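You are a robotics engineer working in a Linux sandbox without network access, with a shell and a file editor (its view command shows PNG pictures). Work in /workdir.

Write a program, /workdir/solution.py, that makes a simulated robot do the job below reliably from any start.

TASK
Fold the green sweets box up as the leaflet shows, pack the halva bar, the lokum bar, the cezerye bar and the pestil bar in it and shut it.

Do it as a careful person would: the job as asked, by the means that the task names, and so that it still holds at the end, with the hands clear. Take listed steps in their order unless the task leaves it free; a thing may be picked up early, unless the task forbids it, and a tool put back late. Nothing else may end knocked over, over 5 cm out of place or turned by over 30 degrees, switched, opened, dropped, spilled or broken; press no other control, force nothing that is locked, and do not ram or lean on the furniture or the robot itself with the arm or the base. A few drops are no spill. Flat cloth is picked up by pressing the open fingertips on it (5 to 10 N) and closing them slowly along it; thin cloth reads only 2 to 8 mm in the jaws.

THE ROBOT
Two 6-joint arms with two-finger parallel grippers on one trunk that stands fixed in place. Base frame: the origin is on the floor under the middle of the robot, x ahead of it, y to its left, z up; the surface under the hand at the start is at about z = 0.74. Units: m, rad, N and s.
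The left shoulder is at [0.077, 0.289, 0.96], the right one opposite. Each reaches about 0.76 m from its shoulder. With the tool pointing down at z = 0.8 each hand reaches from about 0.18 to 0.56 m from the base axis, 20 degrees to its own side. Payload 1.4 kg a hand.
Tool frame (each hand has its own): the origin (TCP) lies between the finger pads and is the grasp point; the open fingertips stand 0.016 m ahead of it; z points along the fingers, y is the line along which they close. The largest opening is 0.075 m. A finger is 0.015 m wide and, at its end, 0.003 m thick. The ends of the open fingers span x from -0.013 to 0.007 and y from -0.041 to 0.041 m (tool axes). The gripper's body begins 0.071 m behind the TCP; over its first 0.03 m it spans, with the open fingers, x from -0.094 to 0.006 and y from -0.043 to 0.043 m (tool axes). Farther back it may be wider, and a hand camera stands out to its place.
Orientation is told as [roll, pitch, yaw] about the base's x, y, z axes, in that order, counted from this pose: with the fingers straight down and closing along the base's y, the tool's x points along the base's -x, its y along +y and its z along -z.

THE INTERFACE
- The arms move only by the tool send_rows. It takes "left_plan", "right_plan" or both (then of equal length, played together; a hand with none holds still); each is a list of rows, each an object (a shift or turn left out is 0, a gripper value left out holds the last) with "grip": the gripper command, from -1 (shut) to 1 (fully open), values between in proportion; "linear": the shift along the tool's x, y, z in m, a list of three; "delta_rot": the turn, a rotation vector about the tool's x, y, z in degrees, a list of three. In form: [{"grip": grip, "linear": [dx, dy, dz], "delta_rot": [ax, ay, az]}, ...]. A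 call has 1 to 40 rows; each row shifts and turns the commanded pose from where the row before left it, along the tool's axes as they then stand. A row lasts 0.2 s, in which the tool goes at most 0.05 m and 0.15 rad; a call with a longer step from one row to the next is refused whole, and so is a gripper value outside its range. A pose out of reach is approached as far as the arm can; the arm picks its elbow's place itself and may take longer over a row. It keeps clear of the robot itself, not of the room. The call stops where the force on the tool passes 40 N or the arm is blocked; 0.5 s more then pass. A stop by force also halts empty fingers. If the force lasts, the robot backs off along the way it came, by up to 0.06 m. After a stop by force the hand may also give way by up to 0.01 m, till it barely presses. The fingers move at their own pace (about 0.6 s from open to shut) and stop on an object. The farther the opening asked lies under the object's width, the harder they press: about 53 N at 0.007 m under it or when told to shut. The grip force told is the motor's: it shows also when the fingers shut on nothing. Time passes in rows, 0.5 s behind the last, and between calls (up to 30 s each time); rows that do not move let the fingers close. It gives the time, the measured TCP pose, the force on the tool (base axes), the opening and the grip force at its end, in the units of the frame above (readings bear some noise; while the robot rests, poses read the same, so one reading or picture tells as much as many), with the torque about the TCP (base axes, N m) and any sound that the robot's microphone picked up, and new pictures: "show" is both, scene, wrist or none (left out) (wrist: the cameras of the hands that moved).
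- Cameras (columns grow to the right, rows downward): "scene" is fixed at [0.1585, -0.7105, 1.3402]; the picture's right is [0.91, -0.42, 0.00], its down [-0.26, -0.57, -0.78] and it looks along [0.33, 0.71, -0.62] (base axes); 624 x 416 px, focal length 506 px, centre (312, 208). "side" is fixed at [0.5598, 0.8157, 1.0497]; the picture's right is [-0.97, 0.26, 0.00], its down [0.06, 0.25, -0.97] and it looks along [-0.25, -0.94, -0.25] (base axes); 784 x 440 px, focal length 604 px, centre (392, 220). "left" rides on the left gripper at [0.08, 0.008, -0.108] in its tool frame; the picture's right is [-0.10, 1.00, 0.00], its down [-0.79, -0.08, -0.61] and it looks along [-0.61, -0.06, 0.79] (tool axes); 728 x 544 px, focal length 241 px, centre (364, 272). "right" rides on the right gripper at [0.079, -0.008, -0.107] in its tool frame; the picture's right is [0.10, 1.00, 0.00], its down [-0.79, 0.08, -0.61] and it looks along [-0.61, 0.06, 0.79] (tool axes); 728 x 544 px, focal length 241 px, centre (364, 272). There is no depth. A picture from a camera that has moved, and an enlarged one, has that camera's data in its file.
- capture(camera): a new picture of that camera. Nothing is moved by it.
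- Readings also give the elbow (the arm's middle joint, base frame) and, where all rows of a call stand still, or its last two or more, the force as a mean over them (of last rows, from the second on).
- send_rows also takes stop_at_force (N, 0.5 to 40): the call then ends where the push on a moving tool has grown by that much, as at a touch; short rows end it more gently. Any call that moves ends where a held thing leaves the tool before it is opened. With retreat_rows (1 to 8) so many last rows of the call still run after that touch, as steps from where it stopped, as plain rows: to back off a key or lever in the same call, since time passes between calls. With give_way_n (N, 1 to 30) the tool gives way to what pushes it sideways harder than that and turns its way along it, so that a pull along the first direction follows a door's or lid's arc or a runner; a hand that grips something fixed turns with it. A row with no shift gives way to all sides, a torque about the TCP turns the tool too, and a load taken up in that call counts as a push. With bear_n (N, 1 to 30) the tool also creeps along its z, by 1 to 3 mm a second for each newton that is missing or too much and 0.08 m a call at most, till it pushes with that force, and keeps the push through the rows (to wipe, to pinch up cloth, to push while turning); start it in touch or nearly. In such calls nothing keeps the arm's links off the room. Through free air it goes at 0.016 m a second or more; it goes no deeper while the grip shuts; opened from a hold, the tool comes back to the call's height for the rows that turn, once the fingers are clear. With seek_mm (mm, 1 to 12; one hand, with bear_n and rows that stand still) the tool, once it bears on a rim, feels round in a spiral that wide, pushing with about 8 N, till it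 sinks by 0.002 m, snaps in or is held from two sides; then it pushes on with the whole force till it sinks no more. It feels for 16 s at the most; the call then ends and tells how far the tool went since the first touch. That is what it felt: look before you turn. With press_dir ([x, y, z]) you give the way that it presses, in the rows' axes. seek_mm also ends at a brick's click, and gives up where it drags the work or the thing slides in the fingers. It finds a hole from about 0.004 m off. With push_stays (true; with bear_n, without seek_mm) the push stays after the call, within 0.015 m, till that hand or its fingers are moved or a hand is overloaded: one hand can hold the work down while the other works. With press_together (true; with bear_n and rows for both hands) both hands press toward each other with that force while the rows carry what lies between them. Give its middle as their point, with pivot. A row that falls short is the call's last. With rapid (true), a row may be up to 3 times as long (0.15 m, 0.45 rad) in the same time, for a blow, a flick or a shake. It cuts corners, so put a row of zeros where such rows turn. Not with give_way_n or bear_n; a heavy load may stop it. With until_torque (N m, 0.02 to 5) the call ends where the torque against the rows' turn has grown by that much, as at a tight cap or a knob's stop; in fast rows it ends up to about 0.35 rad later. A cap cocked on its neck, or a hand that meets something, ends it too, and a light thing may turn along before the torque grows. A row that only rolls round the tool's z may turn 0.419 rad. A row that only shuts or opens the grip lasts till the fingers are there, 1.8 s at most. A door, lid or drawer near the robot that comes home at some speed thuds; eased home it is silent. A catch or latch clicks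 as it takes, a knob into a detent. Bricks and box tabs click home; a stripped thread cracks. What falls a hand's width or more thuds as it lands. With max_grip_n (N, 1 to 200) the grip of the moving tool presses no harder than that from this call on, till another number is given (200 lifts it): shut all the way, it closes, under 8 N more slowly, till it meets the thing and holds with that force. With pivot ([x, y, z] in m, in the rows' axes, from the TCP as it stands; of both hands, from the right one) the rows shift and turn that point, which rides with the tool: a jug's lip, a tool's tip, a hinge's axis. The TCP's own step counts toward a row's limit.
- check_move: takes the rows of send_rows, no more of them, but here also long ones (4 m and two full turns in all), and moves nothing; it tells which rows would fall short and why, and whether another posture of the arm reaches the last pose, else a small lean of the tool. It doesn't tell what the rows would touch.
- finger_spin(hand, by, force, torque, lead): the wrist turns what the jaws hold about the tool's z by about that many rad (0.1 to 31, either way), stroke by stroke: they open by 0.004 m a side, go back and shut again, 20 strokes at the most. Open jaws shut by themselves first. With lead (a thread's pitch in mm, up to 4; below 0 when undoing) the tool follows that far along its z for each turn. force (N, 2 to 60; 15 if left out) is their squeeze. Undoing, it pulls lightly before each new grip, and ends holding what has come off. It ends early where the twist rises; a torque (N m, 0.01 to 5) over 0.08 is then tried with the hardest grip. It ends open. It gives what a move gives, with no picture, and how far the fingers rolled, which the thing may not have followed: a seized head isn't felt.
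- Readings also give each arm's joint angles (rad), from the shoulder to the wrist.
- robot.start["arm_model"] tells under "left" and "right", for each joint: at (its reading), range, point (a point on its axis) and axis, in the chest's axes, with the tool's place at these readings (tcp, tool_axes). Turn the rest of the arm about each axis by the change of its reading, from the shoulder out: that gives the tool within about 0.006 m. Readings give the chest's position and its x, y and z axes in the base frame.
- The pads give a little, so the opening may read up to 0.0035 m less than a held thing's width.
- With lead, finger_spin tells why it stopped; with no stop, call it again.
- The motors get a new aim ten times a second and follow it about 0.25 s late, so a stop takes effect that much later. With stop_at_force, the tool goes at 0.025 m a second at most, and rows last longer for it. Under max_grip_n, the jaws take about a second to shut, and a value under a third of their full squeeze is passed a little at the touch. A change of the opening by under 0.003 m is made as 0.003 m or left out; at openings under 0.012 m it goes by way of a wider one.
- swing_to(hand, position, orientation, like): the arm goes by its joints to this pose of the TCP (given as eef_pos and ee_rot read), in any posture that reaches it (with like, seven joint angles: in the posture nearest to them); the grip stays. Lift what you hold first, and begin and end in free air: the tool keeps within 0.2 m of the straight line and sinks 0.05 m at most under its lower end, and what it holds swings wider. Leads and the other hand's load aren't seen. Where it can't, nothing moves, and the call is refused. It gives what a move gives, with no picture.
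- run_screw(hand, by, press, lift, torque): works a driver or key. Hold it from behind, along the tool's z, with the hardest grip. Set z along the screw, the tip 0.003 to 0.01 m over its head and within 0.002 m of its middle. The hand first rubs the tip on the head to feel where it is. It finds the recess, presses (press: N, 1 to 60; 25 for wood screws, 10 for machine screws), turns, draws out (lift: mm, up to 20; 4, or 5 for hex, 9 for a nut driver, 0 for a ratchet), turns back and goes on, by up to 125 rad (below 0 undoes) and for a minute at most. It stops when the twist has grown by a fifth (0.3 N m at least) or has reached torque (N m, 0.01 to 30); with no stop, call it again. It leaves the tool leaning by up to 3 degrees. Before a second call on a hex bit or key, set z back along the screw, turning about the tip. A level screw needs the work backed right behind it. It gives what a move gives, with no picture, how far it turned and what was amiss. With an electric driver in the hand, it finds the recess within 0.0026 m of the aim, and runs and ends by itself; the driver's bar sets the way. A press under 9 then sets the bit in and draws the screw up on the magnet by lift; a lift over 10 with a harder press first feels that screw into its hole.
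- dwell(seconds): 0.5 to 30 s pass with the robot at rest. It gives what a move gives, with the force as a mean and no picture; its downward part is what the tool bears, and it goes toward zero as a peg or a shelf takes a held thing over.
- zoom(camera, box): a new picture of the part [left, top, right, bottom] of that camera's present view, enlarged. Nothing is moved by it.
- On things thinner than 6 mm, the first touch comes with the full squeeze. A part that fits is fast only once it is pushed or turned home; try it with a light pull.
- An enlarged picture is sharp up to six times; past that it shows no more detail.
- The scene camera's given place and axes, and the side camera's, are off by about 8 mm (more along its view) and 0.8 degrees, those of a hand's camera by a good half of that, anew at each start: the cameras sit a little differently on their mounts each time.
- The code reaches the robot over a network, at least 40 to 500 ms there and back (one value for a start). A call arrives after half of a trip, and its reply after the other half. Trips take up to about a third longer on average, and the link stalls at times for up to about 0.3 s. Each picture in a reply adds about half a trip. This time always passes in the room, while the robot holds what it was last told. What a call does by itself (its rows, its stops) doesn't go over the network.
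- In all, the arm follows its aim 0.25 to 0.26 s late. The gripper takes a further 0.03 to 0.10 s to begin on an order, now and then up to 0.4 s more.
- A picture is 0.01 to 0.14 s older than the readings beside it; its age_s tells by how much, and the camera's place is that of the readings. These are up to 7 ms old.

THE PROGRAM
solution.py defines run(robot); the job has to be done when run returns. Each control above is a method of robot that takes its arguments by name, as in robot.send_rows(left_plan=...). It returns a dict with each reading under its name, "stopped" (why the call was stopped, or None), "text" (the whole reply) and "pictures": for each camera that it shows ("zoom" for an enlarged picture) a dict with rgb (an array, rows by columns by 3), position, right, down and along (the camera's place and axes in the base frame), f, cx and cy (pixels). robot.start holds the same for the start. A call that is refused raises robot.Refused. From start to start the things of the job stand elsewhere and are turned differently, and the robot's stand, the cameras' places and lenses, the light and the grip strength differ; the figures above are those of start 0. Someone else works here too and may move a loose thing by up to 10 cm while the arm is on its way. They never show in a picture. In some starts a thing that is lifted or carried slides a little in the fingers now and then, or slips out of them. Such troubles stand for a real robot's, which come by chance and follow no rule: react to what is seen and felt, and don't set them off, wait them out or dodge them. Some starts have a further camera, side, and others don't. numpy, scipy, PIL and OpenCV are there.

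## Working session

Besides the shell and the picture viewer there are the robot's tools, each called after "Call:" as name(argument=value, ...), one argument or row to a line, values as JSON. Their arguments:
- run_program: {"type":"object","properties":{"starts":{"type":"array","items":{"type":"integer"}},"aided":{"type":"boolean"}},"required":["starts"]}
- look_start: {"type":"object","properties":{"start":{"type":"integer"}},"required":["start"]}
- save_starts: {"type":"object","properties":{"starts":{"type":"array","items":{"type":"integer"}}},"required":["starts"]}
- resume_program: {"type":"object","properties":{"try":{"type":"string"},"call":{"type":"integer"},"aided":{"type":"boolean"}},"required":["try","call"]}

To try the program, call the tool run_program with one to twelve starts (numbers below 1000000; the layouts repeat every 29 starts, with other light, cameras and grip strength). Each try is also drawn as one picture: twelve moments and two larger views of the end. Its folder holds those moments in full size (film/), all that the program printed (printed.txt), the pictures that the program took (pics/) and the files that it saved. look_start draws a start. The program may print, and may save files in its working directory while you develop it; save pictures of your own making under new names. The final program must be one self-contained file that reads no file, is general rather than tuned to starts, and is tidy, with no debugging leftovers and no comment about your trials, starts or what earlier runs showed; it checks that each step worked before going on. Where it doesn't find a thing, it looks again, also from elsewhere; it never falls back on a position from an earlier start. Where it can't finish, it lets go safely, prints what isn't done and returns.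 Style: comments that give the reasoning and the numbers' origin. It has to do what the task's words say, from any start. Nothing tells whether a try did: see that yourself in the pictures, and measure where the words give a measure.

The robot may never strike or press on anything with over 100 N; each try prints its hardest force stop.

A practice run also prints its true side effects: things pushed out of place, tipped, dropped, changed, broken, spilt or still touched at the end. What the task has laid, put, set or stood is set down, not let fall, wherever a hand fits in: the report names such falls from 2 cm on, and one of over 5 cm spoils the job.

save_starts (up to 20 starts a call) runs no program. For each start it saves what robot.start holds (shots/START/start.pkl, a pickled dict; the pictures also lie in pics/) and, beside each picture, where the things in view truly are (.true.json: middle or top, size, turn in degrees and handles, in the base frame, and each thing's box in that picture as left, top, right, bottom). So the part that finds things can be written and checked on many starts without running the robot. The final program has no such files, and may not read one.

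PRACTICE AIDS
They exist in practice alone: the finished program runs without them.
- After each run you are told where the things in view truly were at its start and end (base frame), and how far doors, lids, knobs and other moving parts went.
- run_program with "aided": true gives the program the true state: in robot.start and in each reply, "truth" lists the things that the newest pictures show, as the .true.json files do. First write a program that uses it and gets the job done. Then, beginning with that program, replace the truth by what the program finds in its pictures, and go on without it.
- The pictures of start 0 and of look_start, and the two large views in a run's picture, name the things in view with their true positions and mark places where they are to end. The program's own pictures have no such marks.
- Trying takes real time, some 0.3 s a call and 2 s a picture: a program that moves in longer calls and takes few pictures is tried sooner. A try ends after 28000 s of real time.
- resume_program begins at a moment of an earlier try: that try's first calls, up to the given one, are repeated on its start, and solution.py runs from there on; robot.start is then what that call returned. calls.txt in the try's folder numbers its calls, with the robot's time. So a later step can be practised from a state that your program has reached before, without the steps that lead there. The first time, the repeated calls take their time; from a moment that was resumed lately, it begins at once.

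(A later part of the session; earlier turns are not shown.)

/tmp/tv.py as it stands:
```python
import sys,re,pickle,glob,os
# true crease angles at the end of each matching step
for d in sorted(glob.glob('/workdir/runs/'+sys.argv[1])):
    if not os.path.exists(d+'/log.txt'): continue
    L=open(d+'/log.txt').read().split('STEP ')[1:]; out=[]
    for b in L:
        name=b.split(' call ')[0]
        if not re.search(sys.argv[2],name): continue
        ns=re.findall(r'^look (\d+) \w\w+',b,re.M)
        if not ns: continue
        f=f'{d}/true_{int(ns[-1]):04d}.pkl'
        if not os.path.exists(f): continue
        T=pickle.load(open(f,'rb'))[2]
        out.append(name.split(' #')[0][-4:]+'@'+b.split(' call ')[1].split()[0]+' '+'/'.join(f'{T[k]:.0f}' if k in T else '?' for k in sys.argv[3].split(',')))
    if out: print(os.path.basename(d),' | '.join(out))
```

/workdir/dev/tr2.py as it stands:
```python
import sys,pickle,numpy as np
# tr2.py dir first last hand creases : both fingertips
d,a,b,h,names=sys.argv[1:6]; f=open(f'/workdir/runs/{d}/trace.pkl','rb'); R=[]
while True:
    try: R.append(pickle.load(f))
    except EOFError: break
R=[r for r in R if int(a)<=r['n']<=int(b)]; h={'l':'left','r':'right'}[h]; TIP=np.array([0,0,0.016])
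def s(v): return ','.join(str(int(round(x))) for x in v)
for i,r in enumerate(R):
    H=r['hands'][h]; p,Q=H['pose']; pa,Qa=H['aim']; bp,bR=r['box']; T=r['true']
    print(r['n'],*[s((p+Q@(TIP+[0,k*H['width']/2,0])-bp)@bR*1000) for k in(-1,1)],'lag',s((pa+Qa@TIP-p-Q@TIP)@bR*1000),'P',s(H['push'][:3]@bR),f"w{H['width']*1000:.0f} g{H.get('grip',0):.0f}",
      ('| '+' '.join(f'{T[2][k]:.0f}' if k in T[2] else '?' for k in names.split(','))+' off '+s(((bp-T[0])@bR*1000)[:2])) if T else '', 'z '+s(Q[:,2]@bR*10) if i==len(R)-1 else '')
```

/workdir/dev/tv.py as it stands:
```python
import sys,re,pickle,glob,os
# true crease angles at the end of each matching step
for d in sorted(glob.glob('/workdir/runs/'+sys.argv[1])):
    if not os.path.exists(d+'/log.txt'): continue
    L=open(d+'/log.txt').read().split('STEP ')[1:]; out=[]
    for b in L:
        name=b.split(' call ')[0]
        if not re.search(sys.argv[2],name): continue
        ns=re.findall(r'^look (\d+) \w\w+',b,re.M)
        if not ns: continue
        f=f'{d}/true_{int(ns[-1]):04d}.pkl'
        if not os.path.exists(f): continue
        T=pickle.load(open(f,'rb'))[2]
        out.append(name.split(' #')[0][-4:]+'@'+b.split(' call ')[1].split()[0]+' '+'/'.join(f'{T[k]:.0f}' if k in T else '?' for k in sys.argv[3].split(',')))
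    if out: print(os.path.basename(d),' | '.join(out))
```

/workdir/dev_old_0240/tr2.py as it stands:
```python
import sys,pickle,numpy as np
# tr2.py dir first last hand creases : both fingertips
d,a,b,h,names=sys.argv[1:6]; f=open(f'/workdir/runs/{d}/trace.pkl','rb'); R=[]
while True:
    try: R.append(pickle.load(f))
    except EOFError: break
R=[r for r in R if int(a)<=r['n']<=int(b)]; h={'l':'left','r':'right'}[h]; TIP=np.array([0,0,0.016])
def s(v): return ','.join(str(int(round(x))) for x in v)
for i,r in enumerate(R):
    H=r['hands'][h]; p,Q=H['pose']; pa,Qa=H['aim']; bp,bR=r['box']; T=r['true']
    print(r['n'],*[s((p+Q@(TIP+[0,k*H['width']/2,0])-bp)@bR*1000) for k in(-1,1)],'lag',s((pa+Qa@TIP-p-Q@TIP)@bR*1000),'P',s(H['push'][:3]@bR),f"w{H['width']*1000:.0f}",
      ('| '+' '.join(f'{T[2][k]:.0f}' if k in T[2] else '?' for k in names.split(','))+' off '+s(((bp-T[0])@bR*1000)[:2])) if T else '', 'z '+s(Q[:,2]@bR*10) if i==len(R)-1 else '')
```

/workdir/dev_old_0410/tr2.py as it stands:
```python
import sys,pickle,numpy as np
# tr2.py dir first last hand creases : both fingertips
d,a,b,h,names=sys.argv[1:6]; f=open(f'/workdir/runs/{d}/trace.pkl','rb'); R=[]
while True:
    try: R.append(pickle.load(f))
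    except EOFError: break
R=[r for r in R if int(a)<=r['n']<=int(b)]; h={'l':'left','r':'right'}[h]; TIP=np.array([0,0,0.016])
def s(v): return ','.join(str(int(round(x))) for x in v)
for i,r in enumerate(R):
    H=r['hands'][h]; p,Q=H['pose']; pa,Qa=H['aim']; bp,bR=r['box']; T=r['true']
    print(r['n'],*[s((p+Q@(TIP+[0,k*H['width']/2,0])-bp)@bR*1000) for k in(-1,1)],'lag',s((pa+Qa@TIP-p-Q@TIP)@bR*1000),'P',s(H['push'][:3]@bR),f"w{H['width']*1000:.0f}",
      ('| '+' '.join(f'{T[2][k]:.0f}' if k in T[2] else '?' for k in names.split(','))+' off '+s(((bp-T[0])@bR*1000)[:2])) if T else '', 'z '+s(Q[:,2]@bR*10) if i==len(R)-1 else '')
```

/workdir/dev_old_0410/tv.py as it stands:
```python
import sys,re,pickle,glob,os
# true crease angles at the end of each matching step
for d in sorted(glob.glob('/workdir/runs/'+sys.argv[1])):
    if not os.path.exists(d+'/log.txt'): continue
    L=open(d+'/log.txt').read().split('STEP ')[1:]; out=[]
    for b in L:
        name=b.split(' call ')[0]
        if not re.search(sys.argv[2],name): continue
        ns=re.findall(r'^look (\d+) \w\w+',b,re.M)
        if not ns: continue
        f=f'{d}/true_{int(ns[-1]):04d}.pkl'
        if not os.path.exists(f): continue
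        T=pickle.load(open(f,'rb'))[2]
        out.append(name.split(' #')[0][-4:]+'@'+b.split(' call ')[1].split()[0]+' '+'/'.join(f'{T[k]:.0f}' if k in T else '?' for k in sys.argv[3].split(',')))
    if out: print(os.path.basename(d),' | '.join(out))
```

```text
truly, at the end (base frame, m): green sweets box middle [0.437, -0.058, 0.742], turned -11.0 degrees; halva bar middle [0.384, 0.423, 0.749], turned -171.0 degrees; green sweets box inside top [0.438, -0.057, 0.743], turned -11.0 degrees; lokum bar middle [0.324, 0.331, 0.749], turned 84.0 degrees; cezerye bar middle [0.508, -0.274, 0.749], turned 78.0 degrees; pestil bar middle [0.329, -0.303, 0.749], turned 100.0 degrees; green sweets box inner wall middle [0.41, -0.196, 0.742], turned to 0.0 degrees (shut 90.0, open 0.0); green sweets box left front ear middle [0.309, -0.122, 0.763], turned to -32.9 degrees (shut 90.0, open 0.0); green sweets box left lid wing middle [0.364, 0.135, 0.742], turned to 0.0 degrees (shut 90.0, open 0.0); green sweets box wall top middle [0.415, -0.171, 0.742], turned to 0.0 degrees (shut 90.0, open 0.0); green sweets box front wall middle [0.42, -0.146, 0.742], turned to 0.1 degrees (shut 90.0, open 0.0); green sweets box lid flap middle [0.485, 0.19, 0.741], turned to 0.0 degrees (shut 90.0, open 0.0); green sweets box left back ear middle [0.343, 0.046, 0.763], turned to -33.0 degrees (shut 90.0, open 0.0); green sweets box left side middle [0.341, -0.039, 0.764], turned to 85.6 degrees (shut 90.0, open 0.0); green sweets box lid middle [0.47, 0.112, 0.742], turned to 0.0 degrees (shut 90.0, open 0.0); green sweets box right front ear middle [0.536, -0.171, 0.744], turned to 0.0 degrees (shut 90.0, open 0.0)
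truly, parts that move: green sweets box wall top turns from 90 (shut) to 0 (open) degrees: -0 at the start, -0 to -0 on the way, 0 at the end; green sweets box front wall turns from 90 (shut) to 0 (open) degrees: -0 at the start, -0 to 0.1 on the way, 0.1 at the end; green sweets box inner wall turns from 90 (shut) to 0 (open) degrees: 0 at the start, 0 to 0 on the way, 0 at the end; green sweets box left front ear turns from 90 (shut) to 0 (open) degrees: -0 at the start, -33 to -0 on the way, -32.9 at the end; green sweets box left lid wing turns from 90 (shut) to 0 (open) degrees: 0 at the start, 0 to 0 on the way, 0 at the end; green sweets box left back ear turns from 90 (shut) to 0 (open) degrees: 0 at the start, -33 to 0 on the way, -33 at the end; green sweets box right front ear turns from 90 (shut) to 0 (open) degrees: -0 at the start, -0 to -0 on the way, 0 at the end; green sweets box left side turns from 90 (shut) to 0 (open) degrees: 0 at the start, 0 to 144.7 on the way, 85.6 at the end
{'side- edge': 1, 'side-': 2, 'side+ edge': 6}

start 46: the program ran to its end; ended at 869 s after 523 calls; force stops 1, the hardest at 40 N; side effects: none; picture: runs/089_start46/film.png
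truly, at the start (base frame, m): green sweets box middle [0.371, 0.039, 0.741], turned 6.0 degrees; halva bar middle [0.431, 0.532, 0.749], turned -130.0 degrees; green sweets box inside top [0.371, 0.041, 0.743], turned 6.0 degrees; lokum bar middle [0.4, 0.405, 0.749], turned 119.0 degrees; cezerye bar middle [0.315, -0.347, 0.749], turned 55.0 degrees; pestil bar middle [0.201, -0.226, 0.749], turned 33.0 degrees; green sweets box left lid wing middle [0.245, 0.203, 0.741], turned to 0.0 degrees (shut 90.0, open 0.0); green sweets box left back ear middle [0.244, 0.115, 0.741], turned to 0.0 degrees (shut 90.0, open 0.0); green sweets box lid middle [0.353, 0.211, 0.741], turned to -0.0 degrees (shut 90.0, open 0.0); green sweets box back wall middle [0.362, 0.128, 0.741], turned to -0.0 degrees (shut 90.0, open 0.0); green sweets box lid flap middle [0.345, 0.29, 0.741], turned to 0.0 degrees (shut 90.0, open 0.0); green sweets box left side middle [0.253, 0.027, 0.741], turned to 0.0 degrees (shut 90.0, open 0.0); green sweets box right lid wing middle [0.461, 0.225, 0.741], turned to 0.0 degrees (shut 90.0, open 0.0); green sweets box right back ear middle [0.48, 0.139, 0.741], turned to 0.0 degrees (shut 90.0, open 0.0); green sweets box left front ear middle [0.263, -0.065, 0.741], turned to -0.0 degrees (shut 90.0, open 0.0); green sweets box right side middle [0.49, 0.051, 0.741], turned to 0.0 degrees (shut 90.0, open 0.0)
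truly, at the end (base frame, m): green sweets box middle [0.362, 0.016, 0.742], turned 8.0 degrees; halva bar middle [0.431, 0.532, 0.749], turned -130.0 degrees; green sweets box inside top [0.362, 0.018, 0.743], turned 8.0 degrees; lokum bar middle [0.4, 0.405, 0.749], turned 119.0 degrees; cezerye bar middle [0.315, -0.347, 0.749], turned 55.0 degrees; pestil bar middle [0.201, -0.226, 0.749], turned 33.0 degrees; green sweets box lid flap middle [0.328, 0.266, 0.741], turned to 0.0 degrees (shut 90.0, open 0.0); green sweets box lid middle [0.338, 0.188, 0.741], turned to 0.0 degrees (shut 90.0, open 0.0); green sweets box left lid wing middle [0.23, 0.176, 0.742], turned to 0.0 degrees (shut 90.0, open 0.0); green sweets box right lid wing middle [0.446, 0.205, 0.742], turned to 0.0 degrees (shut 90.0, open 0.0); green sweets box back wall middle [0.35, 0.104, 0.742], turned to 0.0 degrees (shut 90.0, open 0.0); green sweets box left back ear middle [0.279, 0.069, 0.768], turned to 89.7 degrees (shut 90.0, open 0.0); green sweets box inner wall middle [0.381, -0.123, 0.742], turned to 0.3 degrees (shut 90.0, open 0.0); green sweets box right back ear middle [0.426, 0.089, 0.766], turned to 89.6 degrees (shut 90.0, open 0.0); green sweets box wall top middle [0.377, -0.098, 0.742], turned to -0.2 degrees (shut 90.0, open 0.0); green sweets box left front ear middle [0.299, -0.056, 0.768], turned to 89.9 degrees (shut 90.0, open 0.0)
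truly, parts that move: green sweets box left lid wing turns from 90 (shut) to 0 (open) degrees: 0 at the start, 0 to 0 on the way, 0 at the end; green sweets box left back ear turns from 90 (shut) to 0 (open) degrees: 0 at the start, -9.4 to 157 on the way, 89.7 at the end; green sweets box lid turns from 90 (shut) to 0 (open) degrees: -0 at the start, -0 to 0.1 on the way, 0 at the end; green sweets box back wall turns from 90 (shut) to 0 (open) degrees: -0 at the start, -0.1 to 0.1 on the way, 0 at the end; green sweets box lid flap turns from 90 (shut) to 0 (open) degrees: 0 at the start, 0 to 0 on the way, 0 at the end; green sweets box left side turns from 90 (shut) to 0 (open) degrees: 0 at the start, 0 to 135 on the way, 81.2 at the end; green sweets box right lid wing turns from 90 (shut) to 0 (open) degrees: 0 at the start, 0 to 0 on the way, 0 at the end; green sweets box right back ear turns from 90 (shut) to 0 (open) degrees: 0 at the start, -20.4 to 155.5 on the way, 89.6 at the end
{'side- edge': 1, 'side-': 2, 'side+ edge': 1, 'side+': 1, 'fear+': 1, 'fear-': 1, 'bear+': 1, 'bear-': 1, 'side+ upright': 1, 'side- upright': 1, 'inner edge': 6}

start 48: the program ran to its end; ended at 2320 s after 1387 calls; force stops 0; side effects: none; picture: runs/089_start48/film.png
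truly, at the start (base frame, m): green sweets box middle [0.434, -0.166, 0.741], turned 13.0 degrees; halva bar middle [0.344, 0.216, 0.749], turned -124.0 degrees; green sweets box inside top [0.434, -0.165, 0.743], turned 13.0 degrees; lokum bar middle [0.306, 0.319, 0.749], turned -19.0 degrees; cezerye bar middle [0.463, -0.431, 0.749], turned 146.0 degrees; pestil bar middle [0.662, -0.386, 0.749], turned 99.0 degrees; green sweets box left side middle [0.318, -0.193, 0.741], turned to 0.0 degrees (shut 90.0, open 0.0); green sweets box left lid wing middle [0.289, -0.019, 0.741], turned to 0.0 degrees (shut 90.0, open 0.0); green sweets box left front ear middle [0.339, -0.283, 0.741], turned to -0.0 degrees (shut 90.0, open 0.0); green sweets box left back ear middle [0.298, -0.107, 0.741], turned to 0.0 degrees (shut 90.0, open 0.0); green sweets box lid flap middle [0.377, 0.08, 0.741], turned to 0.0 degrees (shut 90.0, open 0.0); green sweets box lid middle [0.395, 0.002, 0.741], turned to -0.0 degrees (shut 90.0, open 0.0); green sweets box front wall middle [0.454, -0.253, 0.741], turned to -0.0 degrees (shut 90.0, open 0.0); green sweets box wall top middle [0.46, -0.279, 0.741], turned to -0.0 degrees (shut 90.0, open 0.0); green sweets box back wall middle [0.414, -0.079, 0.741], turned to -0.0 degrees (shut 90.0, open 0.0); green sweets box inner wall middle [0.466, -0.303, 0.741], turned to 0.0 degrees (shut 90.0, open 0.0)
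truly, at the end (base frame, m): green sweets box middle [0.443, -0.078, 0.741], turned -11.0 degrees; green sweets box inside top [0.443, -0.076, 0.743], turned -11.0 degrees; green sweets box wall top middle [0.431, -0.141, 0.787], turned to 79.5 degrees (shut 90.0, open 0.0); green sweets box front wall middle [0.431, -0.144, 0.764], turned to 89.4 degrees (shut 90.0, open 0.0); green sweets box lid flap middle [0.433, -0.132, 0.772], turned to 87.9 degrees (shut 90.0, open 0.0); green sweets box inner wall middle [0.432, -0.137, 0.766], turned to 99.4 degrees (shut 90.0, open 0.0); green sweets box left lid wing middle [0.353, -0.057, 0.771], turned to 89.3 degrees (shut 90.0, open 0.0); green sweets box right front ear middle [0.498, -0.153, 0.764], turned to 89.6 degrees (shut 90.0, open 0.0); green sweets box left side middle [0.347, -0.06, 0.764], turned to 89.1 degrees (shut 90.0, open 0.0); green sweets box lid middle [0.444, -0.071, 0.788], turned to 91.4 degrees (shut 90.0, open 0.0); green sweets box left back ear middle [0.384, -0.003, 0.764], turned to 89.3 degrees (shut 90.0, open 0.0); green sweets box right lid wing middle [0.533, -0.091, 0.772], turned to 92.8 degrees (shut 90.0, open 0.0); green sweets box right side middle [0.538, -0.096, 0.764], turned to 89.1 degrees (shut 90.0, open 0.0); green sweets box back wall middle [0.455, -0.011, 0.764], turned to 87.1 degrees (shut 90.0, open 0.0)
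truly, parts that move: green sweets box left side turns from 90 (shut) to 0 (open) degrees: 0 at the start, 0 to 138.7 on the way, 89.1 at the end; green sweets box left lid wing turns from 90 (shut) to 0 (open) degrees: 0 at the start, 0 to 160.7 on the way, 89.3 at the end; green sweets box left front ear turns from 90 (shut) to 0 (open) degrees: -0 at the start, -17.7 to 155.5 on the way, 89.6 at the end; green sweets box left back ear turns from 90 (shut) to 0 (open) degrees: 0 at the start, -17.8 to 156.4 on the way, 89.3 at the end; green sweets box lid flap turns from 90 (shut) to 0 (open) degrees: 0 at the start, 0 to 128.3 on the way, 87.9 at the end; green sweets box lid turns from 90 (shut) to 0 (open) degrees: -0 at the start, -0.1 to 91.6 on the way, 91.4 at the end; green sweets box front wall turns from 90 (shut) to 0 (open) degrees: -0 at the start, -0.1 to 90.7 on the way, 89.4 at the end; green sweets box wall top turns from 90 (shut) to 0 (open) degrees: -0 at the start, -0.4 to 80.8 on the way, 79.5 at the end
{'side- edge': 1, 'side-': 3, 'side+ edge': 1, 'side+': 1, 'fear+': 2, 'fear-': 1, 'bear+': 1, 'bear-': 1, 'side+ upright': 1, 'side- upright': 1, 'inner edge': 1, 'front': 4, 'roll': 1, 'flap edge': 1, 'flap': 1, 'wing+ edge': 1, 'wing+': 1, 'wing- edge': 1, 'wing-': 3, 'halva': 1, 'lokum': 1, 'cezerye': 1, 'pestil': 2, 'lift': 1, 'raise': 1, 'shut': 1}

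start 51: the program ran to its end; ended at 924 s after 625 calls; force stops 3, the hardest at 45 N; side effects: none; picture: runs/089_start51/film.png
truly, at the start (base frame, m): green sweets box middle [0.29, 0.142, 0.741], turned -142.0 degrees; halva bar middle [0.202, 0.334, 0.749], turned 172.0 degrees; green sweets box inside top [0.291, 0.14, 0.743], turned -142.0 degrees; lokum bar middle [0.386, 0.383, 0.749], turned 65.0 degrees; cezerye bar middle [0.193, -0.14, 0.749], turned -54.0 degrees; pestil bar middle [0.367, -0.245, 0.749], turned 173.0 degrees; green sweets box right back ear middle [0.251, -0.001, 0.741], turned to 0.0 degrees (shut 90.0, open 0.0); green sweets box right lid wing middle [0.313, -0.064, 0.741], turned to 0.0 degrees (shut 90.0, open 0.0); green sweets box left front ear middle [0.327, 0.287, 0.741], turned to -0.0 degrees (shut 90.0, open 0.0); green sweets box front wall middle [0.235, 0.212, 0.741], turned to -0.0 degrees (shut 90.0, open 0.0); green sweets box wall top middle [0.219, 0.232, 0.741], turned to -0.0 degrees (shut 90.0, open 0.0); green sweets box right side middle [0.196, 0.068, 0.741], turned to 0.0 degrees (shut 90.0, open 0.0); green sweets box inner wall middle [0.203, 0.252, 0.741], turned to 0.0 degrees (shut 90.0, open 0.0); green sweets box back wall middle [0.345, 0.071, 0.741], turned to -0.0 degrees (shut 90.0, open 0.0); green sweets box left side middle [0.384, 0.215, 0.741], turned to 0.0 degrees (shut 90.0, open 0.0); green sweets box lid middle [0.397, 0.005, 0.741], turned to -0.0 degrees (shut 90.0, open 0.0)
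truly, at the end (base frame, m): green sweets box middle [0.403, 0.106, 0.742], turned -116.0 degrees; halva bar middle [0.202, 0.334, 0.749], turned 172.0 degrees; green sweets box inside top [0.404, 0.105, 0.743], turned -116.0 degrees; lokum bar middle [0.386, 0.383, 0.749], turned 65.0 degrees; cezerye bar middle [0.193, -0.14, 0.749], turned -54.0 degrees; pestil bar middle [0.367, -0.245, 0.749], turned 173.0 degrees; green sweets box left front ear middle [0.375, 0.196, 0.765], turned to 88.0 degrees (shut 90.0, open 0.0); green sweets box inner wall middle [0.277, 0.168, 0.745], turned to 11.1 degrees (shut 90.0, open 0.0); green sweets box wall top middle [0.299, 0.157, 0.742], turned to -1.1 degrees (shut 90.0, open 0.0); green sweets box front wall middle [0.323, 0.145, 0.742], turned to -0.6 degrees (shut 90.0, open 0.0); green sweets box left side middle [0.445, 0.193, 0.764], turned to 88.7 degrees (shut 90.0, open 0.0); green sweets box right front ear middle [0.315, 0.072, 0.766], turned to 88.8 degrees (shut 90.0, open 0.0); green sweets box left back ear middle [0.492, 0.143, 0.765], turned to 88.4 degrees (shut 90.0, open 0.0); green sweets box right side middle [0.36, 0.019, 0.764], turned to 87.9 degrees (shut 90.0, open 0.0); green sweets box back wall middle [0.483, 0.067, 0.742], turned to 0.1 degrees (shut 90.0, open 0.0); green sweets box right back ear middle [0.427, 0.014, 0.765], turned to 91.9 degrees (shut 90.0, open 0.0)
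truly, parts that move: green sweets box right back ear turns from 90 (shut) to 0 (open) degrees: 0 at the start, -32.4 to 162.2 on the way, 91.9 at the end; green sweets box right lid wing turns from 90 (shut) to 0 (open) degrees: 0 at the start, 0 to 0.1 on the way, 0.1 at the end; green sweets box left front ear turns from 90 (shut) to 0 (open) degrees: -0 at the start, -46.5 to 156.6 on the way, 88 at the end; green sweets box front wall turns from 90 (shut) to 0 (open) degrees: -0 at the start, -2.5 to 0.3 on the way, -0.6 at the end; green sweets box wall top turns from 90 (shut) to 0 (open) degrees: -0 at the start, -3.9 to 0.4 on the way, -1.1 at the end; green sweets box right side turns from 90 (shut) to 0 (open) degrees: 0 at the start, 0 to 143.6 on the way, 87.9 at the end; green sweets box inner wall turns from 90 (shut) to 0 (open) degrees: 0 at the start, 0 to 39.2 on the way, 11.1 at the end; green sweets box back wall turns from 90 (shut) to 0 (open) degrees: -0 at the start, -0.6 to 5.3 on the way, 0.1 at the end
{'side- edge': 1, 'side-': 2, 'side+ edge': 1, 'side+': 2, 'fear+': 1, 'fear-': 1, 'bear+': 1, 'bear-': 1, 'side+ upright': 1, 'inner edge': 6}

start 52: the program ran to its end; ended at 932 s after 535 calls; force stops 0; side effects: none; picture: runs/089_start52/film.png
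truly, at the start (base frame, m): green sweets box middle [0.358, 0.125, 0.741], turned -167.0 degrees; halva bar middle [0.373, 0.374, 0.749], turned 5.0 degrees; green sweets box inside top [0.358, 0.123, 0.743], turned -167.0 degrees; lokum bar middle [0.224, 0.419, 0.749], turned 78.0 degrees; cezerye bar middle [0.353, -0.224, 0.749], turned 30.0 degrees; pestil bar middle [0.193, -0.212, 0.749], turned 116.0 degrees; green sweets box inner wall middle [0.325, 0.261, 0.741], turned to 0.0 degrees (shut 90.0, open 0.0); green sweets box wall top middle [0.331, 0.237, 0.741], turned to -0.0 degrees (shut 90.0, open 0.0); green sweets box front wall middle [0.337, 0.212, 0.741], turned to -0.0 degrees (shut 90.0, open 0.0); green sweets box right lid wing middle [0.293, -0.072, 0.741], turned to 0.0 degrees (shut 90.0, open 0.0); green sweets box right back ear middle [0.263, 0.011, 0.741], turned to 0.0 degrees (shut 90.0, open 0.0); green sweets box left front ear middle [0.452, 0.242, 0.741], turned to -0.0 degrees (shut 90.0, open 0.0); green sweets box lid middle [0.398, -0.044, 0.741], turned to -0.0 degrees (shut 90.0, open 0.0); green sweets box right front ear middle [0.221, 0.186, 0.741], turned to -0.0 degrees (shut 90.0, open 0.0); green sweets box back wall middle [0.379, 0.038, 0.741], turned to -0.0 degrees (shut 90.0, open 0.0); green sweets box right side middle [0.242, 0.097, 0.741], turned to 0.0 degrees (shut 90.0, open 0.0)
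truly, at the end (base frame, m): green sweets box middle [0.429, 0.165, 0.742], turned 178.0 degrees; halva bar middle [0.373, 0.374, 0.749], turned 5.0 degrees; green sweets box inside top [0.429, 0.163, 0.743], turned 178.0 degrees; lokum bar middle [0.224, 0.419, 0.749], turned 78.0 degrees; cezerye bar middle [0.353, -0.224, 0.749], turned 30.0 degrees; pestil bar middle [0.193, -0.212, 0.749], turned 116.0 degrees; green sweets box right front ear middle [0.359, 0.231, 0.768], turned to 88.8 degrees (shut 90.0, open 0.0); green sweets box right side middle [0.329, 0.168, 0.764], turned to 81.7 degrees (shut 90.0, open 0.0); green sweets box inner wall middle [0.433, 0.305, 0.742], turned to 0.4 degrees (shut 90.0, open 0.0); green sweets box wall top middle [0.432, 0.28, 0.742], turned to -0.4 degrees (shut 90.0, open 0.0); green sweets box front wall middle [0.431, 0.254, 0.742], turned to -0.0 degrees (shut 90.0, open 0.0); green sweets box right back ear middle [0.352, 0.104, 0.767], turned to 89.9 degrees (shut 90.0, open 0.0); green sweets box left front ear middle [0.502, 0.226, 0.767], turned to 88.8 degrees (shut 90.0, open 0.0); green sweets box lid flap middle [0.421, -0.088, 0.742], turned to -0.0 degrees (shut 90.0, open 0.0); green sweets box left side middle [0.528, 0.162, 0.764], turned to 82.7 degrees (shut 90.0, open 0.0); green sweets box back wall middle [0.426, 0.075, 0.742], turned to -0.0 degrees (shut 90.0, open 0.0)
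truly, parts that move: green sweets box inner wall turns from 90 (shut) to 0 (open) degrees: 0 at the start, 0 to 4.8 on the way, 0.4 at the end; green sweets box wall top turns from 90 (shut) to 0 (open) degrees: -0 at the start, -0.6 to -0 on the way, -0.4 at the end; green sweets box front wall turns from 90 (shut) to 0 (open) degrees: -0 at the start, -0.2 to 0.1 on the way, -0 at the end; green sweets box right lid wing turns from 90 (shut) to 0 (open) degrees: 0 at the start, 0 to 0.1 on the way, 0 at the end; green sweets box right back ear turns from 90 (shut) to 0 (open) degrees: 0 at the start, -9.4 to 157.5 on the way, 89.9 at the end; green sweets box left front ear turns from 90 (shut) to 0 (open) degrees: -0 at the start, -9.8 to 155.6 on the way, 88.8 at the end; green sweets box lid turns from 90 (shut) to 0 (open) degrees: -0 at the start, -0 to 0.1 on the way, 0 at the end; green sweets box right front ear turns from 90 (shut) to 0 (open) degrees: -0 at the start, -9.4 to 156.3 on the way, 88.8 at the end
{'side- edge': 1, 'side-': 1, 'side+ edge': 1, 'side+': 3, 'fear+': 1, 'fear-': 1, 'bear+': 3, 'bear-': 1, 'side+ upright': 1, 'side- upright': 1, 'inner edge': 6}

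start 55: the program ran to its end; ended at 1051 s after 714 calls; force stops 0; side effects: none; picture: runs/089_start55/film.png
truly, at the start (base frame, m): green sweets box middle [0.468, 0.022, 0.741], turned -8.0 degrees; halva bar middle [0.643, 0.425, 0.749], turned 109.0 degrees; green sweets box inside top [0.469, 0.024, 0.743], turned -8.0 degrees; lokum bar middle [0.44, 0.372, 0.749], turned 54.0 degrees; cezerye bar middle [0.331, -0.144, 0.749], turned -78.0 degrees; pestil bar middle [0.614, -0.188, 0.749], turned 35.0 degrees; green sweets box left lid wing middle [0.386, 0.212, 0.741], turned to 0.0 degrees (shut 90.0, open 0.0); green sweets box left front ear middle [0.337, -0.051, 0.741], turned to -0.0 degrees (shut 90.0, open 0.0); green sweets box left side middle [0.35, 0.039, 0.741], turned to 0.0 degrees (shut 90.0, open 0.0); green sweets box left back ear middle [0.363, 0.127, 0.741], turned to 0.0 degrees (shut 90.0, open 0.0); green sweets box lid flap middle [0.505, 0.272, 0.741], turned to 0.0 degrees (shut 90.0, open 0.0); green sweets box lid middle [0.493, 0.194, 0.741], turned to -0.0 degrees (shut 90.0, open 0.0); green sweets box wall top middle [0.452, -0.092, 0.741], turned to -0.0 degrees (shut 90.0, open 0.0); green sweets box front wall middle [0.456, -0.066, 0.741], turned to -0.0 degrees (shut 90.0, open 0.0); green sweets box inner wall middle [0.448, -0.117, 0.741], turned to 0.0 degrees (shut 90.0, open 0.0); green sweets box back wall middle [0.481, 0.111, 0.741], turned to -0.0 degrees (shut 90.0, open 0.0)
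truly, at the end (base frame, m): green sweets box middle [0.452, 0.077, 0.742], turned 51.0 degrees; halva bar middle [0.643, 0.425, 0.749], turned 109.0 degrees; green sweets box inside top [0.45, 0.078, 0.743], turned 51.0 degrees; lokum bar middle [0.44, 0.372, 0.749], turned 54.0 degrees; cezerye bar middle [0.331, -0.144, 0.749], turned -78.0 degrees; pestil bar middle [0.614, -0.188, 0.749], turned 35.0 degrees; green sweets box lid flap middle [0.256, 0.238, 0.741], turned to -0.0 degrees (shut 90.0, open 0.0); green sweets box right lid wing middle [0.385, 0.273, 0.742], turned to 0.1 degrees (shut 90.0, open 0.0); green sweets box lid middle [0.318, 0.187, 0.741], turned to 0.0 degrees (shut 90.0, open 0.0); green sweets box right back ear middle [0.448, 0.173, 0.765], turned to 89.0 degrees (shut 90.0, open 0.0); green sweets box back wall middle [0.383, 0.134, 0.742], turned to 0.0 degrees (shut 90.0, open 0.0); green sweets box left lid wing middle [0.247, 0.105, 0.742], turned to 0.0 degrees (shut 90.0, open 0.0); green sweets box left back ear middle [0.357, 0.062, 0.765], turned to 89.1 degrees (shut 90.0, open 0.0); green sweets box right side middle [0.514, 0.152, 0.764], turned to 87.5 degrees (shut 90.0, open 0.0); green sweets box left side middle [0.39, 0.002, 0.764], turned to 87.3 degrees (shut 90.0, open 0.0); green sweets box left front ear middle [0.457, -0.017, 0.765], turned to 88.0 degrees (shut 90.0, open 0.0)
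truly, parts that move: green sweets box left lid wing turns from 90 (shut) to 0 (open) degrees: 0 at the start, 0 to 0 on the way, 0 at the end; green sweets box left front ear turns from 90 (shut) to 0 (open) degrees: -0 at the start, -36.4 to 156.1 on the way, 88 at the end; green sweets box left side turns from 90 (shut) to 0 (open) degrees: 0 at the start, 0 to 145.8 on the way, 87.3 at the end; green sweets box left back ear turns from 90 (shut) to 0 (open) degrees: 0 at the start, -36.4 to 158.9 on the way, 89.1 at the end; green sweets box lid flap turns from 90 (shut) to 0 (open) degrees: 0 at the start, 0 to 0 on the way, -0 at the end; green sweets box lid turns from 90 (shut) to 0 (open) degrees: -0 at the start, -0.2 to 0.1 on the way, 0 at the end; green sweets box wall top turns from 90 (shut) to 0 (open) degrees: -0 at the start, -0.2 to 0.1 on the way, -0.2 at the end; green sweets box front wall turns from 90 (shut) to 0 (open) degrees: -0 at the start, -0.2 to 0.1 on the way, -0 at the end
{'side- edge': 3, 'side-': 2, 'side+ edge': 3, 'side+': 2, 'fear+': 1, 'fear-': 2, 'bear+': 1, 'bear-': 1, 'side+ upright': 1, 'side- upright': 1, 'inner edge': 6}

start 57: the program ran to its end; ended at 804 s after 517 calls; force stops 0; side effects: none; picture: runs/089_start57/film.png
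truly, at the start (base frame, m): green sweets box middle [0.499, 0.122, 0.741], turned 3.0 degrees; halva bar middle [0.384, 0.4, 0.749], turned -131.0 degrees; green sweets box inside top [0.499, 0.124, 0.743], turned 3.0 degrees; lokum bar middle [0.67, 0.287, 0.749], turned 0.0 degrees; cezerye bar middle [0.38, -0.232, 0.749], turned 107.0 degrees; pestil bar middle [0.538, -0.199, 0.749], turned -16.0 degrees; green sweets box left back ear middle [0.376, 0.205, 0.741], turned to 0.0 degrees (shut 90.0, open 0.0); green sweets box left lid wing middle [0.382, 0.293, 0.741], turned to 0.0 degrees (shut 90.0, open 0.0); green sweets box left front ear middle [0.385, 0.025, 0.741], turned to -0.0 degrees (shut 90.0, open 0.0); green sweets box left side middle [0.38, 0.116, 0.741], turned to 0.0 degrees (shut 90.0, open 0.0); green sweets box back wall middle [0.495, 0.211, 0.741], turned to -0.0 degrees (shut 90.0, open 0.0); green sweets box lid middle [0.491, 0.295, 0.741], turned to -0.0 degrees (shut 90.0, open 0.0); green sweets box inner wall middle [0.506, -0.018, 0.741], turned to 0.0 degrees (shut 90.0, open 0.0); green sweets box lid flap middle [0.487, 0.374, 0.741], turned to 0.0 degrees (shut 90.0, open 0.0); green sweets box wall top middle [0.505, 0.007, 0.741], turned to -0.0 degrees (shut 90.0, open 0.0); green sweets box front wall middle [0.504, 0.033, 0.741], turned to -0.0 degrees (shut 90.0, open 0.0)
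truly, at the end (base frame, m): green sweets box middle [0.462, 0.085, 0.742], turned -33.0 degrees; halva bar middle [0.374, 0.409, 0.749], turned -146.0 degrees; green sweets box inside top [0.463, 0.087, 0.743], turned -33.0 degrees; lokum bar middle [0.724, 0.277, 0.749], turned 5.0 degrees; cezerye bar middle [0.38, -0.232, 0.749], turned 107.0 degrees; pestil bar middle [0.538, -0.199, 0.749], turned -16.0 degrees; green sweets box left back ear middle [0.434, 0.178, 0.766], turned to 89.9 degrees (shut 90.0, open 0.0); green sweets box left side middle [0.379, 0.139, 0.764], turned to 84.5 degrees (shut 90.0, open 0.0); green sweets box left lid wing middle [0.465, 0.292, 0.742], turned to 0.0 degrees (shut 90.0, open 0.0); green sweets box left front ear middle [0.368, 0.069, 0.767], turned to 88.0 degrees (shut 90.0, open 0.0); green sweets box back wall middle [0.51, 0.161, 0.742], turned to 0.0 degrees (shut 90.0, open 0.0); green sweets box lid middle [0.555, 0.231, 0.742], turned to -0.0 degrees (shut 90.0, open 0.0); green sweets box inner wall middle [0.386, -0.033, 0.742], turned to 0.2 degrees (shut 90.0, open 0.0); green sweets box lid flap middle [0.598, 0.299, 0.742], turned to 0.0 degrees (shut 90.0, open 0.0); green sweets box wall top middle [0.4, -0.012, 0.742], turned to -0.2 degrees (shut 90.0, open 0.0); green sweets box right back ear middle [0.558, 0.098, 0.767], turned to 91.3 degrees (shut 90.0, open 0.0)
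truly, parts that move: green sweets box left back ear turns from 90 (shut) to 0 (open) degrees: 0 at the start, -21.8 to 158.9 on the way, 89.9 at the end; green sweets box left lid wing turns from 90 (shut) to 0 (open) degrees: 0 at the start, 0 to 0 on the way, 0 at the end; green sweets box left front ear turns from 90 (shut) to 0 (open) degrees: -0 at the start, -21.8 to 155 on the way, 88 at the end; green sweets box left side turns from 90 (shut) to 0 (open) degrees: 0 at the start, 0 to 142.6 on the way, 84.5 at the end; green sweets box back wall turns from 90 (shut) to 0 (open) degrees: -0 at the start, -0.8 to 0.4 on the way, 0 at the end; green sweets box lid turns from 90 (shut) to 0 (open) degrees: -0 at the start, -0 to 0.2 on the way, -0 at the end; green sweets box inner wall turns from 90 (shut) to 0 (open) degrees: 0 at the start, 0 to 0.6 on the way, 0.2 at the end; green sweets box lid flap turns from 90 (shut) to 0 (open) degrees: 0 at the start, 0 to 0 on the way, 0 at the end
{'side- edge': 1, 'side-': 1, 'side+ edge': 2, 'side+': 1, 'fear+': 1, 'fear-': 1, 'bear+': 1, 'bear-': 1, 'side+ upright': 1, 'inner edge': 6}
```

```bash
cd /workdir; python3 dev/st.py 089_start29,089_start31,089_start36,089_start38,089_start39,089_start43,089_start46,089_start48,089_start51,089_start52,089_start55,089_start57 'edge|front|roll' | cut -c1-130 | grep -v "side. edge #1: .... *> side. 1[0-9]$"; python3 dev/tv.py '089*' '^(inner|front|roll)' front,top,inner | cut -c1-200
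```

```text
== 089_start29
12 side+ edge #1: r1.11 > side+ 16
108 side- edge #1: r0.57 > side- 18
464 inner edge #1: r0.52 BAIL0.0 > 
484 inner edge #2: r0.48 > inner 9
501 inner edge #3: r0.79 > inner 10
513 inner edge #4: r0.79 > inner 8
528 inner edge #5: r0.84 > inner 9
545 inner edge #6: r0.83 <GIVE UP the step "inner edge" has failed again and again> > inner 10
== 089_start31
12 side+ edge #1: r1.14 > side+ 16
77 side- edge #1: r1.01 > side- 18
444 inner edge #1: r0.52 BAIL0.0 > 
465 inner edge #2: r0.5 > inner 8
482 inner edge #3: r0.69 > inner 8
497 inner edge #4: r0.63 > inner 8
509 inner edge #5: r0.7 > inner 7
521 inner edge #6: r0.69 <GIVE UP the step "inner edge" has failed again and again> > inner 7
== 089_start36
12 side- edge #1: r1.03 > side- 17
119 side+ edge #1: r1.11 BAIL0.0 > side+ 7
143 side+ edge #2: r1.05 > side+ 8
158 side+ edge #3: r1.07 > side+ 7
171 side+ edge #4: r1.07 > side+ 15
475 inner edge #1: r0.53 > 
488 inner edge #2: r0.52 BAIL0.0 > 
504 inner edge #3: r0.5 BAIL0.0 > 
521 inner edge #4: r0.52 BAIL0.0 > 
538 inner edge #5: r0.42 > 
551 inner edge #6: r0.32 > 
== 089_start38
12 side- edge #1: r1.12 BAIL0.0 > side- 6
34 side- edge #2: r1.11 > side- 6
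50 side- edge #3: r1.11 BAIL0.0 > side- 5
71 side- edge #4: r1.14 > side- 6
84 side- edge #5: r1.11 STOP BAIL74.8 > side- 7
99 side- edge #6: r1.07 MOVED > side- 14
164 side+ edge #1: r0.96 > side+ 16
621 inner edge #1: S r1.21 l0.31 BAIL0.0 > 
668 inner edge #2: S r1.2 l0.47 > 
702 inner edge #3: S r1.16 l0.53 > 
733 inner edge #4: l0.52 > 
748 inner edge #5: S r1.06 l0.41 BAIL0.0 > 
784 inner edge #6: l0.52 BAIL0.0 <GIVE UP the step "inner edge" has failed again and again> > 
== 089_start39
12 side+ edge #1: r1.15 > side+ 14
79 side- edge #1: S r1.12 l0.89 > side- 18
495 inner edge #1: r0.71 BAIL0.0 > 
514 inner edge #2: r0.49 > inner 7
527 inner edge #3: r0.63 > inner 6
542 inner edge #4: S r1.14 r0.65 > inner 6 side- 86
576 inner edge #5: r0.54 > inner 6
592 inner edge #6: r0.5 <GIVE UP the step "inner edge" has failed again and again> > inner 6
== 089_start43
12 side- edge #1: r1.05 > side- 17
106 side+ edge #1: r1.0 MOVED > side+ 3
128 side+ edge #2: r0.96 BAIL43.8 > side+ 6
142 side+ edge #3: r0.95 BAIL46.5 > side+ 6
157 side+ edge #4: r0.97 BAIL46.4 > side+ 5
174 side+ edge #5: r0.89 BAIL43.8 > side+ 5
189 side+ edge #6: r0.89 BAIL46.9 <GIVE UP the step "side+ edge" has failed again and again> > side+ 5
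== 089_start46
13 side- edge #1: l0.97 > side- 12
104 side+ edge #1: S l1.21 l1.05 > side+ 10
422 inner edge #1: r0.61 STOP BAIL33.7 > 
439 inner edge #2: r0.62 BAIL0.0 > 
458 inner edge #3: r0.58 > 
471 inner edge #4: r0.59 BAIL0.2 > 
487 inner edge #5: r0.48 > 
501 inner edge #6: r0.51 BAIL0.0 <GIVE UP the step "inner edge" has failed again and again> > 
== 089_start48
12 side- edge #1: l0.92 > side- 18
98 side+ edge #1: l0.61 > side+ 10
481 inner edge #1: r0.58 > inner 11
498 front #1: r0.51 > front 7 inner 34 top 7 !top 7/-0 inner 34/44
549 front #2: r0.6 > front 11 inner 40 top 0
585 front #3: r0.56 > front 15
621 front #4: r0.78 > front 39 top 5
658 roll #1: S r1.04 r0.8 <CLICKS 2> > fear+ 86 fear- 83 front 98 inner 87 side+ 90 side- 87 top 84 !front 98/90 inner 87/100 fear
735 flap edge #1: l1.04 > fear+ 90 fear- 90 flap 17 front 90 top 90 !top 90/79 inner 89/100
797 wing+ edge #1: l1.13 > wing+ 17 !top 90/79
870 wing- edge #1: l1.02 > wing- 21 !top 90/79
== 089_start51
12 side- edge #1: l1.13 > side- 14
110 side+ edge #1: l0.87 > bear- -32 side+ 18
474 inner edge #1: S l1.18 l0.58 STOP BAIL30.8 > side- 86
511 inner edge #2: l0.58 > inner 9
531 inner edge #3: S l1.13 l0.79 STOP BAIL45.6 > inner 8
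569 inner edge #4: l0.84 > inner 9
588 inner edge #5: l0.62 STOP BAIL49.6 > inner 8
604 inner edge #6: l0.68 <GIVE UP the step "inner edge" has failed again and again> > inner 9
== 089_start52
12 side- edge #1: l1.15 > side- 12
73 side+ edge #1: l0.97 > side+ 14
441 inner edge #1: l0.7 BAIL0.0 > 
458 inner edge #2: l0.73 > 
471 inner edge #3: l0.76 BAIL0.0 > 
487 inner edge #4: l0.67 > 
500 inner edge #5: l0.69 BAIL0.0 > 
518 inner edge #6: l0.76 <GIVE UP the step "inner edge" has failed again and again> > 
== 089_start55
12 side- edge #1: r0.94 > 
26 side- edge #2: r0.89 > side- 9
43 side- edge #3: r0.91 > side- 17
135 side+ edge #1: S l1.14 l1.01 BAIL0.0 > bear- -37
182 side+ edge #2: l0.99 > side+ 3
195 side+ edge #3: l1.01 > side+ 14
588 inner edge #1: S l1.15 r0.51 > 
625 inner edge #2: r0.52 BAIL0.0 > 
643 inner edge #3: r0.46 BAIL0.0 > 
660 inner edge #4: r0.4 BAIL0.0 > 
677 inner edge #5: r0.45 > 
693 inner edge #6: r0.51 BAIL0.0 <GIVE UP the step "inner edge" has failed again and again> > 
== 089_start57
12 side- edge #1: l0.89 > side- 18
75 side+ edge #1: S l1.17 l1.01 BAIL0.0 > side+ 5
122 side+ edge #2: l1.0 > side+ 10
428 inner edge #1: l0.54 > 
442 inner edge #2: l0.44 > 
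455 inner edge #3: l0.48 BAIL0.0 > 
471 inner edge #4: l0.42 > 
487 inner edge #5: l0.32 > 
500 inner edge #6: l0.3 <GIVE UP the step "inner edge" has failed again and again> > 
089_start29 edge@464 -0/-0/0 | edge@484 -1/-1/11 | edge@501 -0/-1/11 | edge@513 -1/-2/11 | edge@528 -0/-1/11 | edge@545 -0/-1/11
089_start31 edge@444 -0/-0/0 | edge@465 -1/-2/11 | edge@482 -1/-2/11 | edge@497 -1/-2/11 | edge@509 -1/-2/11 | edge@521 -1/-2/11
089_start36 edge@475 -0/-0/0 | edge@488 -0/-0/0 | edge@504 -0/-0/0 | edge@521 -0/-0/0 | edge@538 -0/-0/0 | edge@551 -0/-0/0
089_start38 edge@621 -0/-0/0 | edge@668 -0/-0/0 | edge@702 -0/-0/0 | edge@733 -0/-0/0 | edge@748 -0/-0/0 | edge@784 -0/-0/0
089_start39 edge@495 -0/-0/0 | edge@514 -1/-1/8 | edge@527 -1/-2/8 | edge@542 -1/-1/8 | edge@576 -1/-2/8 | edge@592 -1/-2/8
089_start46 edge@422 -0/-0/0 | edge@439 -0/-0/0 | edge@458 -0/-0/0 | edge@471 -0/-0/0 | edge@487 -0/-0/0 | edge@501 -0/-0/0
089_start48 edge@481 0/-0/11 | ront@498 6/-0/44 | ront@549 9/-0/45 | ront@585 14/-0/46 | ront@621 39/2/49 | roll@658 90/79/100
089_start51 edge@474 0/-0/1 | edge@511 -0/-1/11 | edge@531 -1/-2/11 | edge@569 -1/-1/11 | edge@588 -1/-1/11 | edge@604 -1/-1/11
089_start52 edge@441 -0/-0/0 | edge@458 -0/-0/0 | edge@471 -0/-0/0 | edge@487 -0/-1/1 | edge@500 -0/-0/0 | edge@518 -0/-0/0
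089_start55 edge@588 -0/-0/0 | edge@625 -0/-0/0 | edge@643 -0/-0/0 | edge@660 -0/-0/0 | edge@677 -0/-0/0 | edge@693 -0/-0/0
089_start57 edge@428 -0/-0/0 | edge@442 -0/-0/0 | edge@455 -0/-0/0 | edge@471 -0/-0/0 | edge@487 -0/-0/0 | edge@500 0/-0/0
```

```bash
cd /workdir; t(){ echo "-- $1 $2"; python3 dev/tr2.py $1 $2 $3 $4 $5 | grep -E "P -?[0-9]+,-?[0-9]+,-[12][0-9]" -B1 | cut -c1-100; }; t 089_start29 464 501 r top,inner; t 089_start36 488 521 r top,inner; t 089_start52 441 458 l top,inner;  t 089_start43 128 157 r side+; t 089_start38 12 71 r side-; t 089_start55 135 182 l side+; t 089_start48 12 30 l side-;  t 089_start57 12 30 l side-; t 089_start31 12 30 r side+
```

```text
-- 089_start29 464
471 20,-169,5 20,-120,9 lag 0,0,0 P 0,0,0 w50 g0 | -0 -0 off 7,3 
472 10,-163,-2 10,-128,0 lag 10,7,5 P 0,0,-25 w35 g14 | -0 0 off 6,8 
473 9,-165,1 10,-130,0 lag 10,5,4 P 0,0,-25 w35 g14 | -0 5 off 6,8 
474 9,-144,2 9,-129,-1 lag 11,-2,10 P 0,0,-25 w15 g0 | -0 0 off 6,8 
475 10,-130,0 10,-130,0 lag 10,-6,13 P 0,0,-25 w0 g14 | -0 0 off 6,9 
--
489 20,-169,5 20,-120,9 lag 0,0,0 P 0,0,0 w50 g0 | -0 0 off 7,3 
490 9,-162,-6 10,-128,-4 lag 11,7,9 P 0,0,-29 w34 g19 | -0 0 off 6,8 
491 10,-164,0 11,-130,-1 lag 9,5,4 P 0,0,-29 w34 g19 | -0 6 off 6,8 
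492 8,-161,5 9,-128,-3 lag 12,6,9 P 0,0,-29 w34 g19 | 1 16 off 6,8 
493 8,-157,13 8,-126,-2 lag 11,5,7 P 0,0,-29 w34 g19 | 1 28 off 6,8 
494 9,-151,20 9,-124,-1 lag 11,4,6 P 0,0,-29 w34 g18 | 1 40 off 6,8 
-- 089_start36 488
492 20,-169,5 20,-120,9 lag 0,0,0 P 0,0,0 w50 g0 | -0 0 off 8,1 
493 8,-165,-5 8,-131,-4 lag 12,10,8 P 0,0,-29 w33 g19 | -0 0 off 8,6 
494 10,-152,1 10,-138,0 lag 10,3,4 P 0,0,-29 w14 g1 | -0 0 off 9,7 
495 7,-140,-3 7,-140,-3 lag 13,2,12 P 0,0,-29 w0 g17 | -0 0 off 8,10 
496 15,-138,3 15,-138,3 lag -4,-1,-2 P 0,0,-10 w0 g17 | -0 0 off 8,10 
--
509 20,-169,5 20,-119,9 lag 0,0,0 P 0,0,0 w50 g0 | -0 0 off 8,2 
510 8,-163,-5 9,-132,-4 lag 12,9,8 P 0,0,-29 w32 g20 | -0 0 off 8,5 
511 10,-144,0 10,-139,0 lag 9,0,5 P 0,0,-29 w5 g4 | -0 0 off 8,7 
512 8,-140,-3 8,-140,-3 lag 12,1,13 P 0,0,-29 w0 g42 | -0 0 off 9,7 
513 17,-138,3 17,-138,3 lag -4,-1,-2 P 0,0,-10 w0 g43 | -0 0 off 9,7 
-- 089_start52 441
446 -4,-119,7 -4,-169,4 lag -1,0,1 P 0,0,0 w50 g0 | -0 -0 off 3,6 
447 3,-129,-1 4,-163,-3 lag -9,7,4 P 0,0,-25 w34 g12 | -0 0 off 2,10 
448 3,-132,1 3,-149,1 lag -8,-1,3 P 0,0,-25 w17 g3 | -0 0 off 2,10 
449 4,-136,0 4,-136,0 lag -8,-3,8 P 0,0,-25 w0 g9 | -0 0 off 2,13 
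450 0,-134,2 0,-134,2 lag -1,-3,2 P 0,0,-12 w0 g9 | -0 0 off 2,13 
-- 089_start43 128
132 150,5,4 75,5,8 lag 1,0,1 P 0,0,0 w75 g0 | 3 off 4,-4 
133 135,5,-4 91,5,-3 lag -5,2,8 P 0,0,-29 w44 g12 | 7 off 1,-5 
134 151,6,2 96,7,1 lag -12,-1,-3 P 0,0,-10 w55 g0 | 5 off 1,-5 
--
147 150,4,4 75,4,8 lag 0,1,1 P 0,0,0 w74 g0 | 5 off 4,-3 
148 136,2,-3 89,2,-2 lag -5,4,7 P 0,0,-29 w46 g12 | 9 off 1,-4 
149 153,3,2 94,4,1 lag -13,1,-3 P 0,0,-10 w58 g0 | 6 off 1,-4 
-- 089_start38 12
19 -149,-1,1 -74,-1,4 lag -1,0,1 P 0,0,0 w75 g0 | 0 off -1,5 
20 -138,-2,-5 -79,-2,-3 lag 0,2,4 P 0,0,-25 w59 g14 | 1 off 0,5 
21 -140,-1,0 -81,-1,-2 lag 2,0,3 P 0,0,-25 w59 g13 | 5 off 0,5 
22 -138,-1,6 -80,-1,-2 lag 1,1,4 P 0,0,-25 w58 g15 | 15 off 0,5 
23 -114,-2,6 -83,-2,-2 lag -8,2,8 P 0,0,-25 w33 g0 | 6 off 0,5 
24 -93,-3,1 -82,-3,-2 lag -17,2,14 P 0,0,-25 w11 g0 | 6 off 1,6 
25 -82,-4,-3 -82,-4,-3 lag -20,3,20 P 0,0,-25 w0 g12 | 6 off 2,6 
--
41 -151,0,1 -76,0,5 lag 1,-1,1 P 0,0,0 w75 g0 | 6 off -1,5 
42 -138,-4,-7 -80,-4,-5 lag 0,4,6 P 0,0,-29 w58 g20 | 6 off 1,5 
--
56 -150,0,1 -76,0,4 lag 0,0,1 P 0,0,0 w75 g0 | 6 off -1,4 
57 -139,-2,-6 -81,-2,-4 lag 1,2,6 P 0,0,-29 w57 g19 | 7 off 1,5 
58 -139,-2,-3 -82,-2,-5 lag 3,2,5 P 0,0,-29 w57 g21 | 12 off 1,5 
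59 -133,-4,3 -85,-4,-4 lag 1,3,6 P 0,0,-29 w49 g8 | 15 off -1,4 
60 -128,-6,8 -88,-6,-4 lag 2,5,8 P 0,0,-29 w41 g20 | 20 off -4,4 
61 -85,-8,-4 -83,-8,-5 lag -20,7,18 P 0,0,-29 w2 g0 | 4 off -9,5 
62 -82,-9,-5 -82,-9,-5 lag -19,8,21 P 0,0,-29 w0 g40 | 4 off -9,5 
-- 089_start55 135
168 75,20,8 149,20,4 lag 1,-1,0 P 0,0,0 w74 g0 | 0 off 5,-6 
169 77,26,0 142,26,-3 lag -1,-6,4 P 0,0,-25 w65 g10 | 0 off 3,-6 
170 78,26,-1 142,26,1 lag -1,-6,4 P 0,0,-25 w64 g10 | 6 off 3,-6 
171 82,26,0 125,26,6 lag 4,-7,5 P 0,0,-25 w44 g0 | 0 off 3,-6 
172 82,29,-1 104,28,4 lag 13,-9,11 P 0,0,-25 w23 g0 | 0 off 3,-6 
173 83,30,-2 83,30,-2 lag 21,-10,17 P 0,0,-25 w0 g10 | 0 off 2,-6 
-- 089_start48 12
19 -149,25,4 -75,26,8 lag -1,-6,1 P 0,0,0 w75 g0 | 0 off -5,5 
20 -149,35,-10 -84,35,-9 lag 9,-16,13 P 0,0,-25 w65 g14 | 0 off -3,6 
-- 089_start57 12
17 -150,-5,5 -76,-5,8 lag 0,0,1 P 0,0,0 w75 g0 | 0 off -4,-1 
18 -150,0,-3 -85,1,-2 lag 9,-5,6 P 0,0,-25 w65 g13 | 1 off -2,-1 
-- 089_start31 12
17 150,0,1 75,0,5 lag 0,0,1 P 0,0,0 w75 g0 | 0 off 1,2 
18 142,3,-2 77,3,1 lag -1,-3,1 P 0,0,-25 w65 g15 | 0 off -2,2 
```

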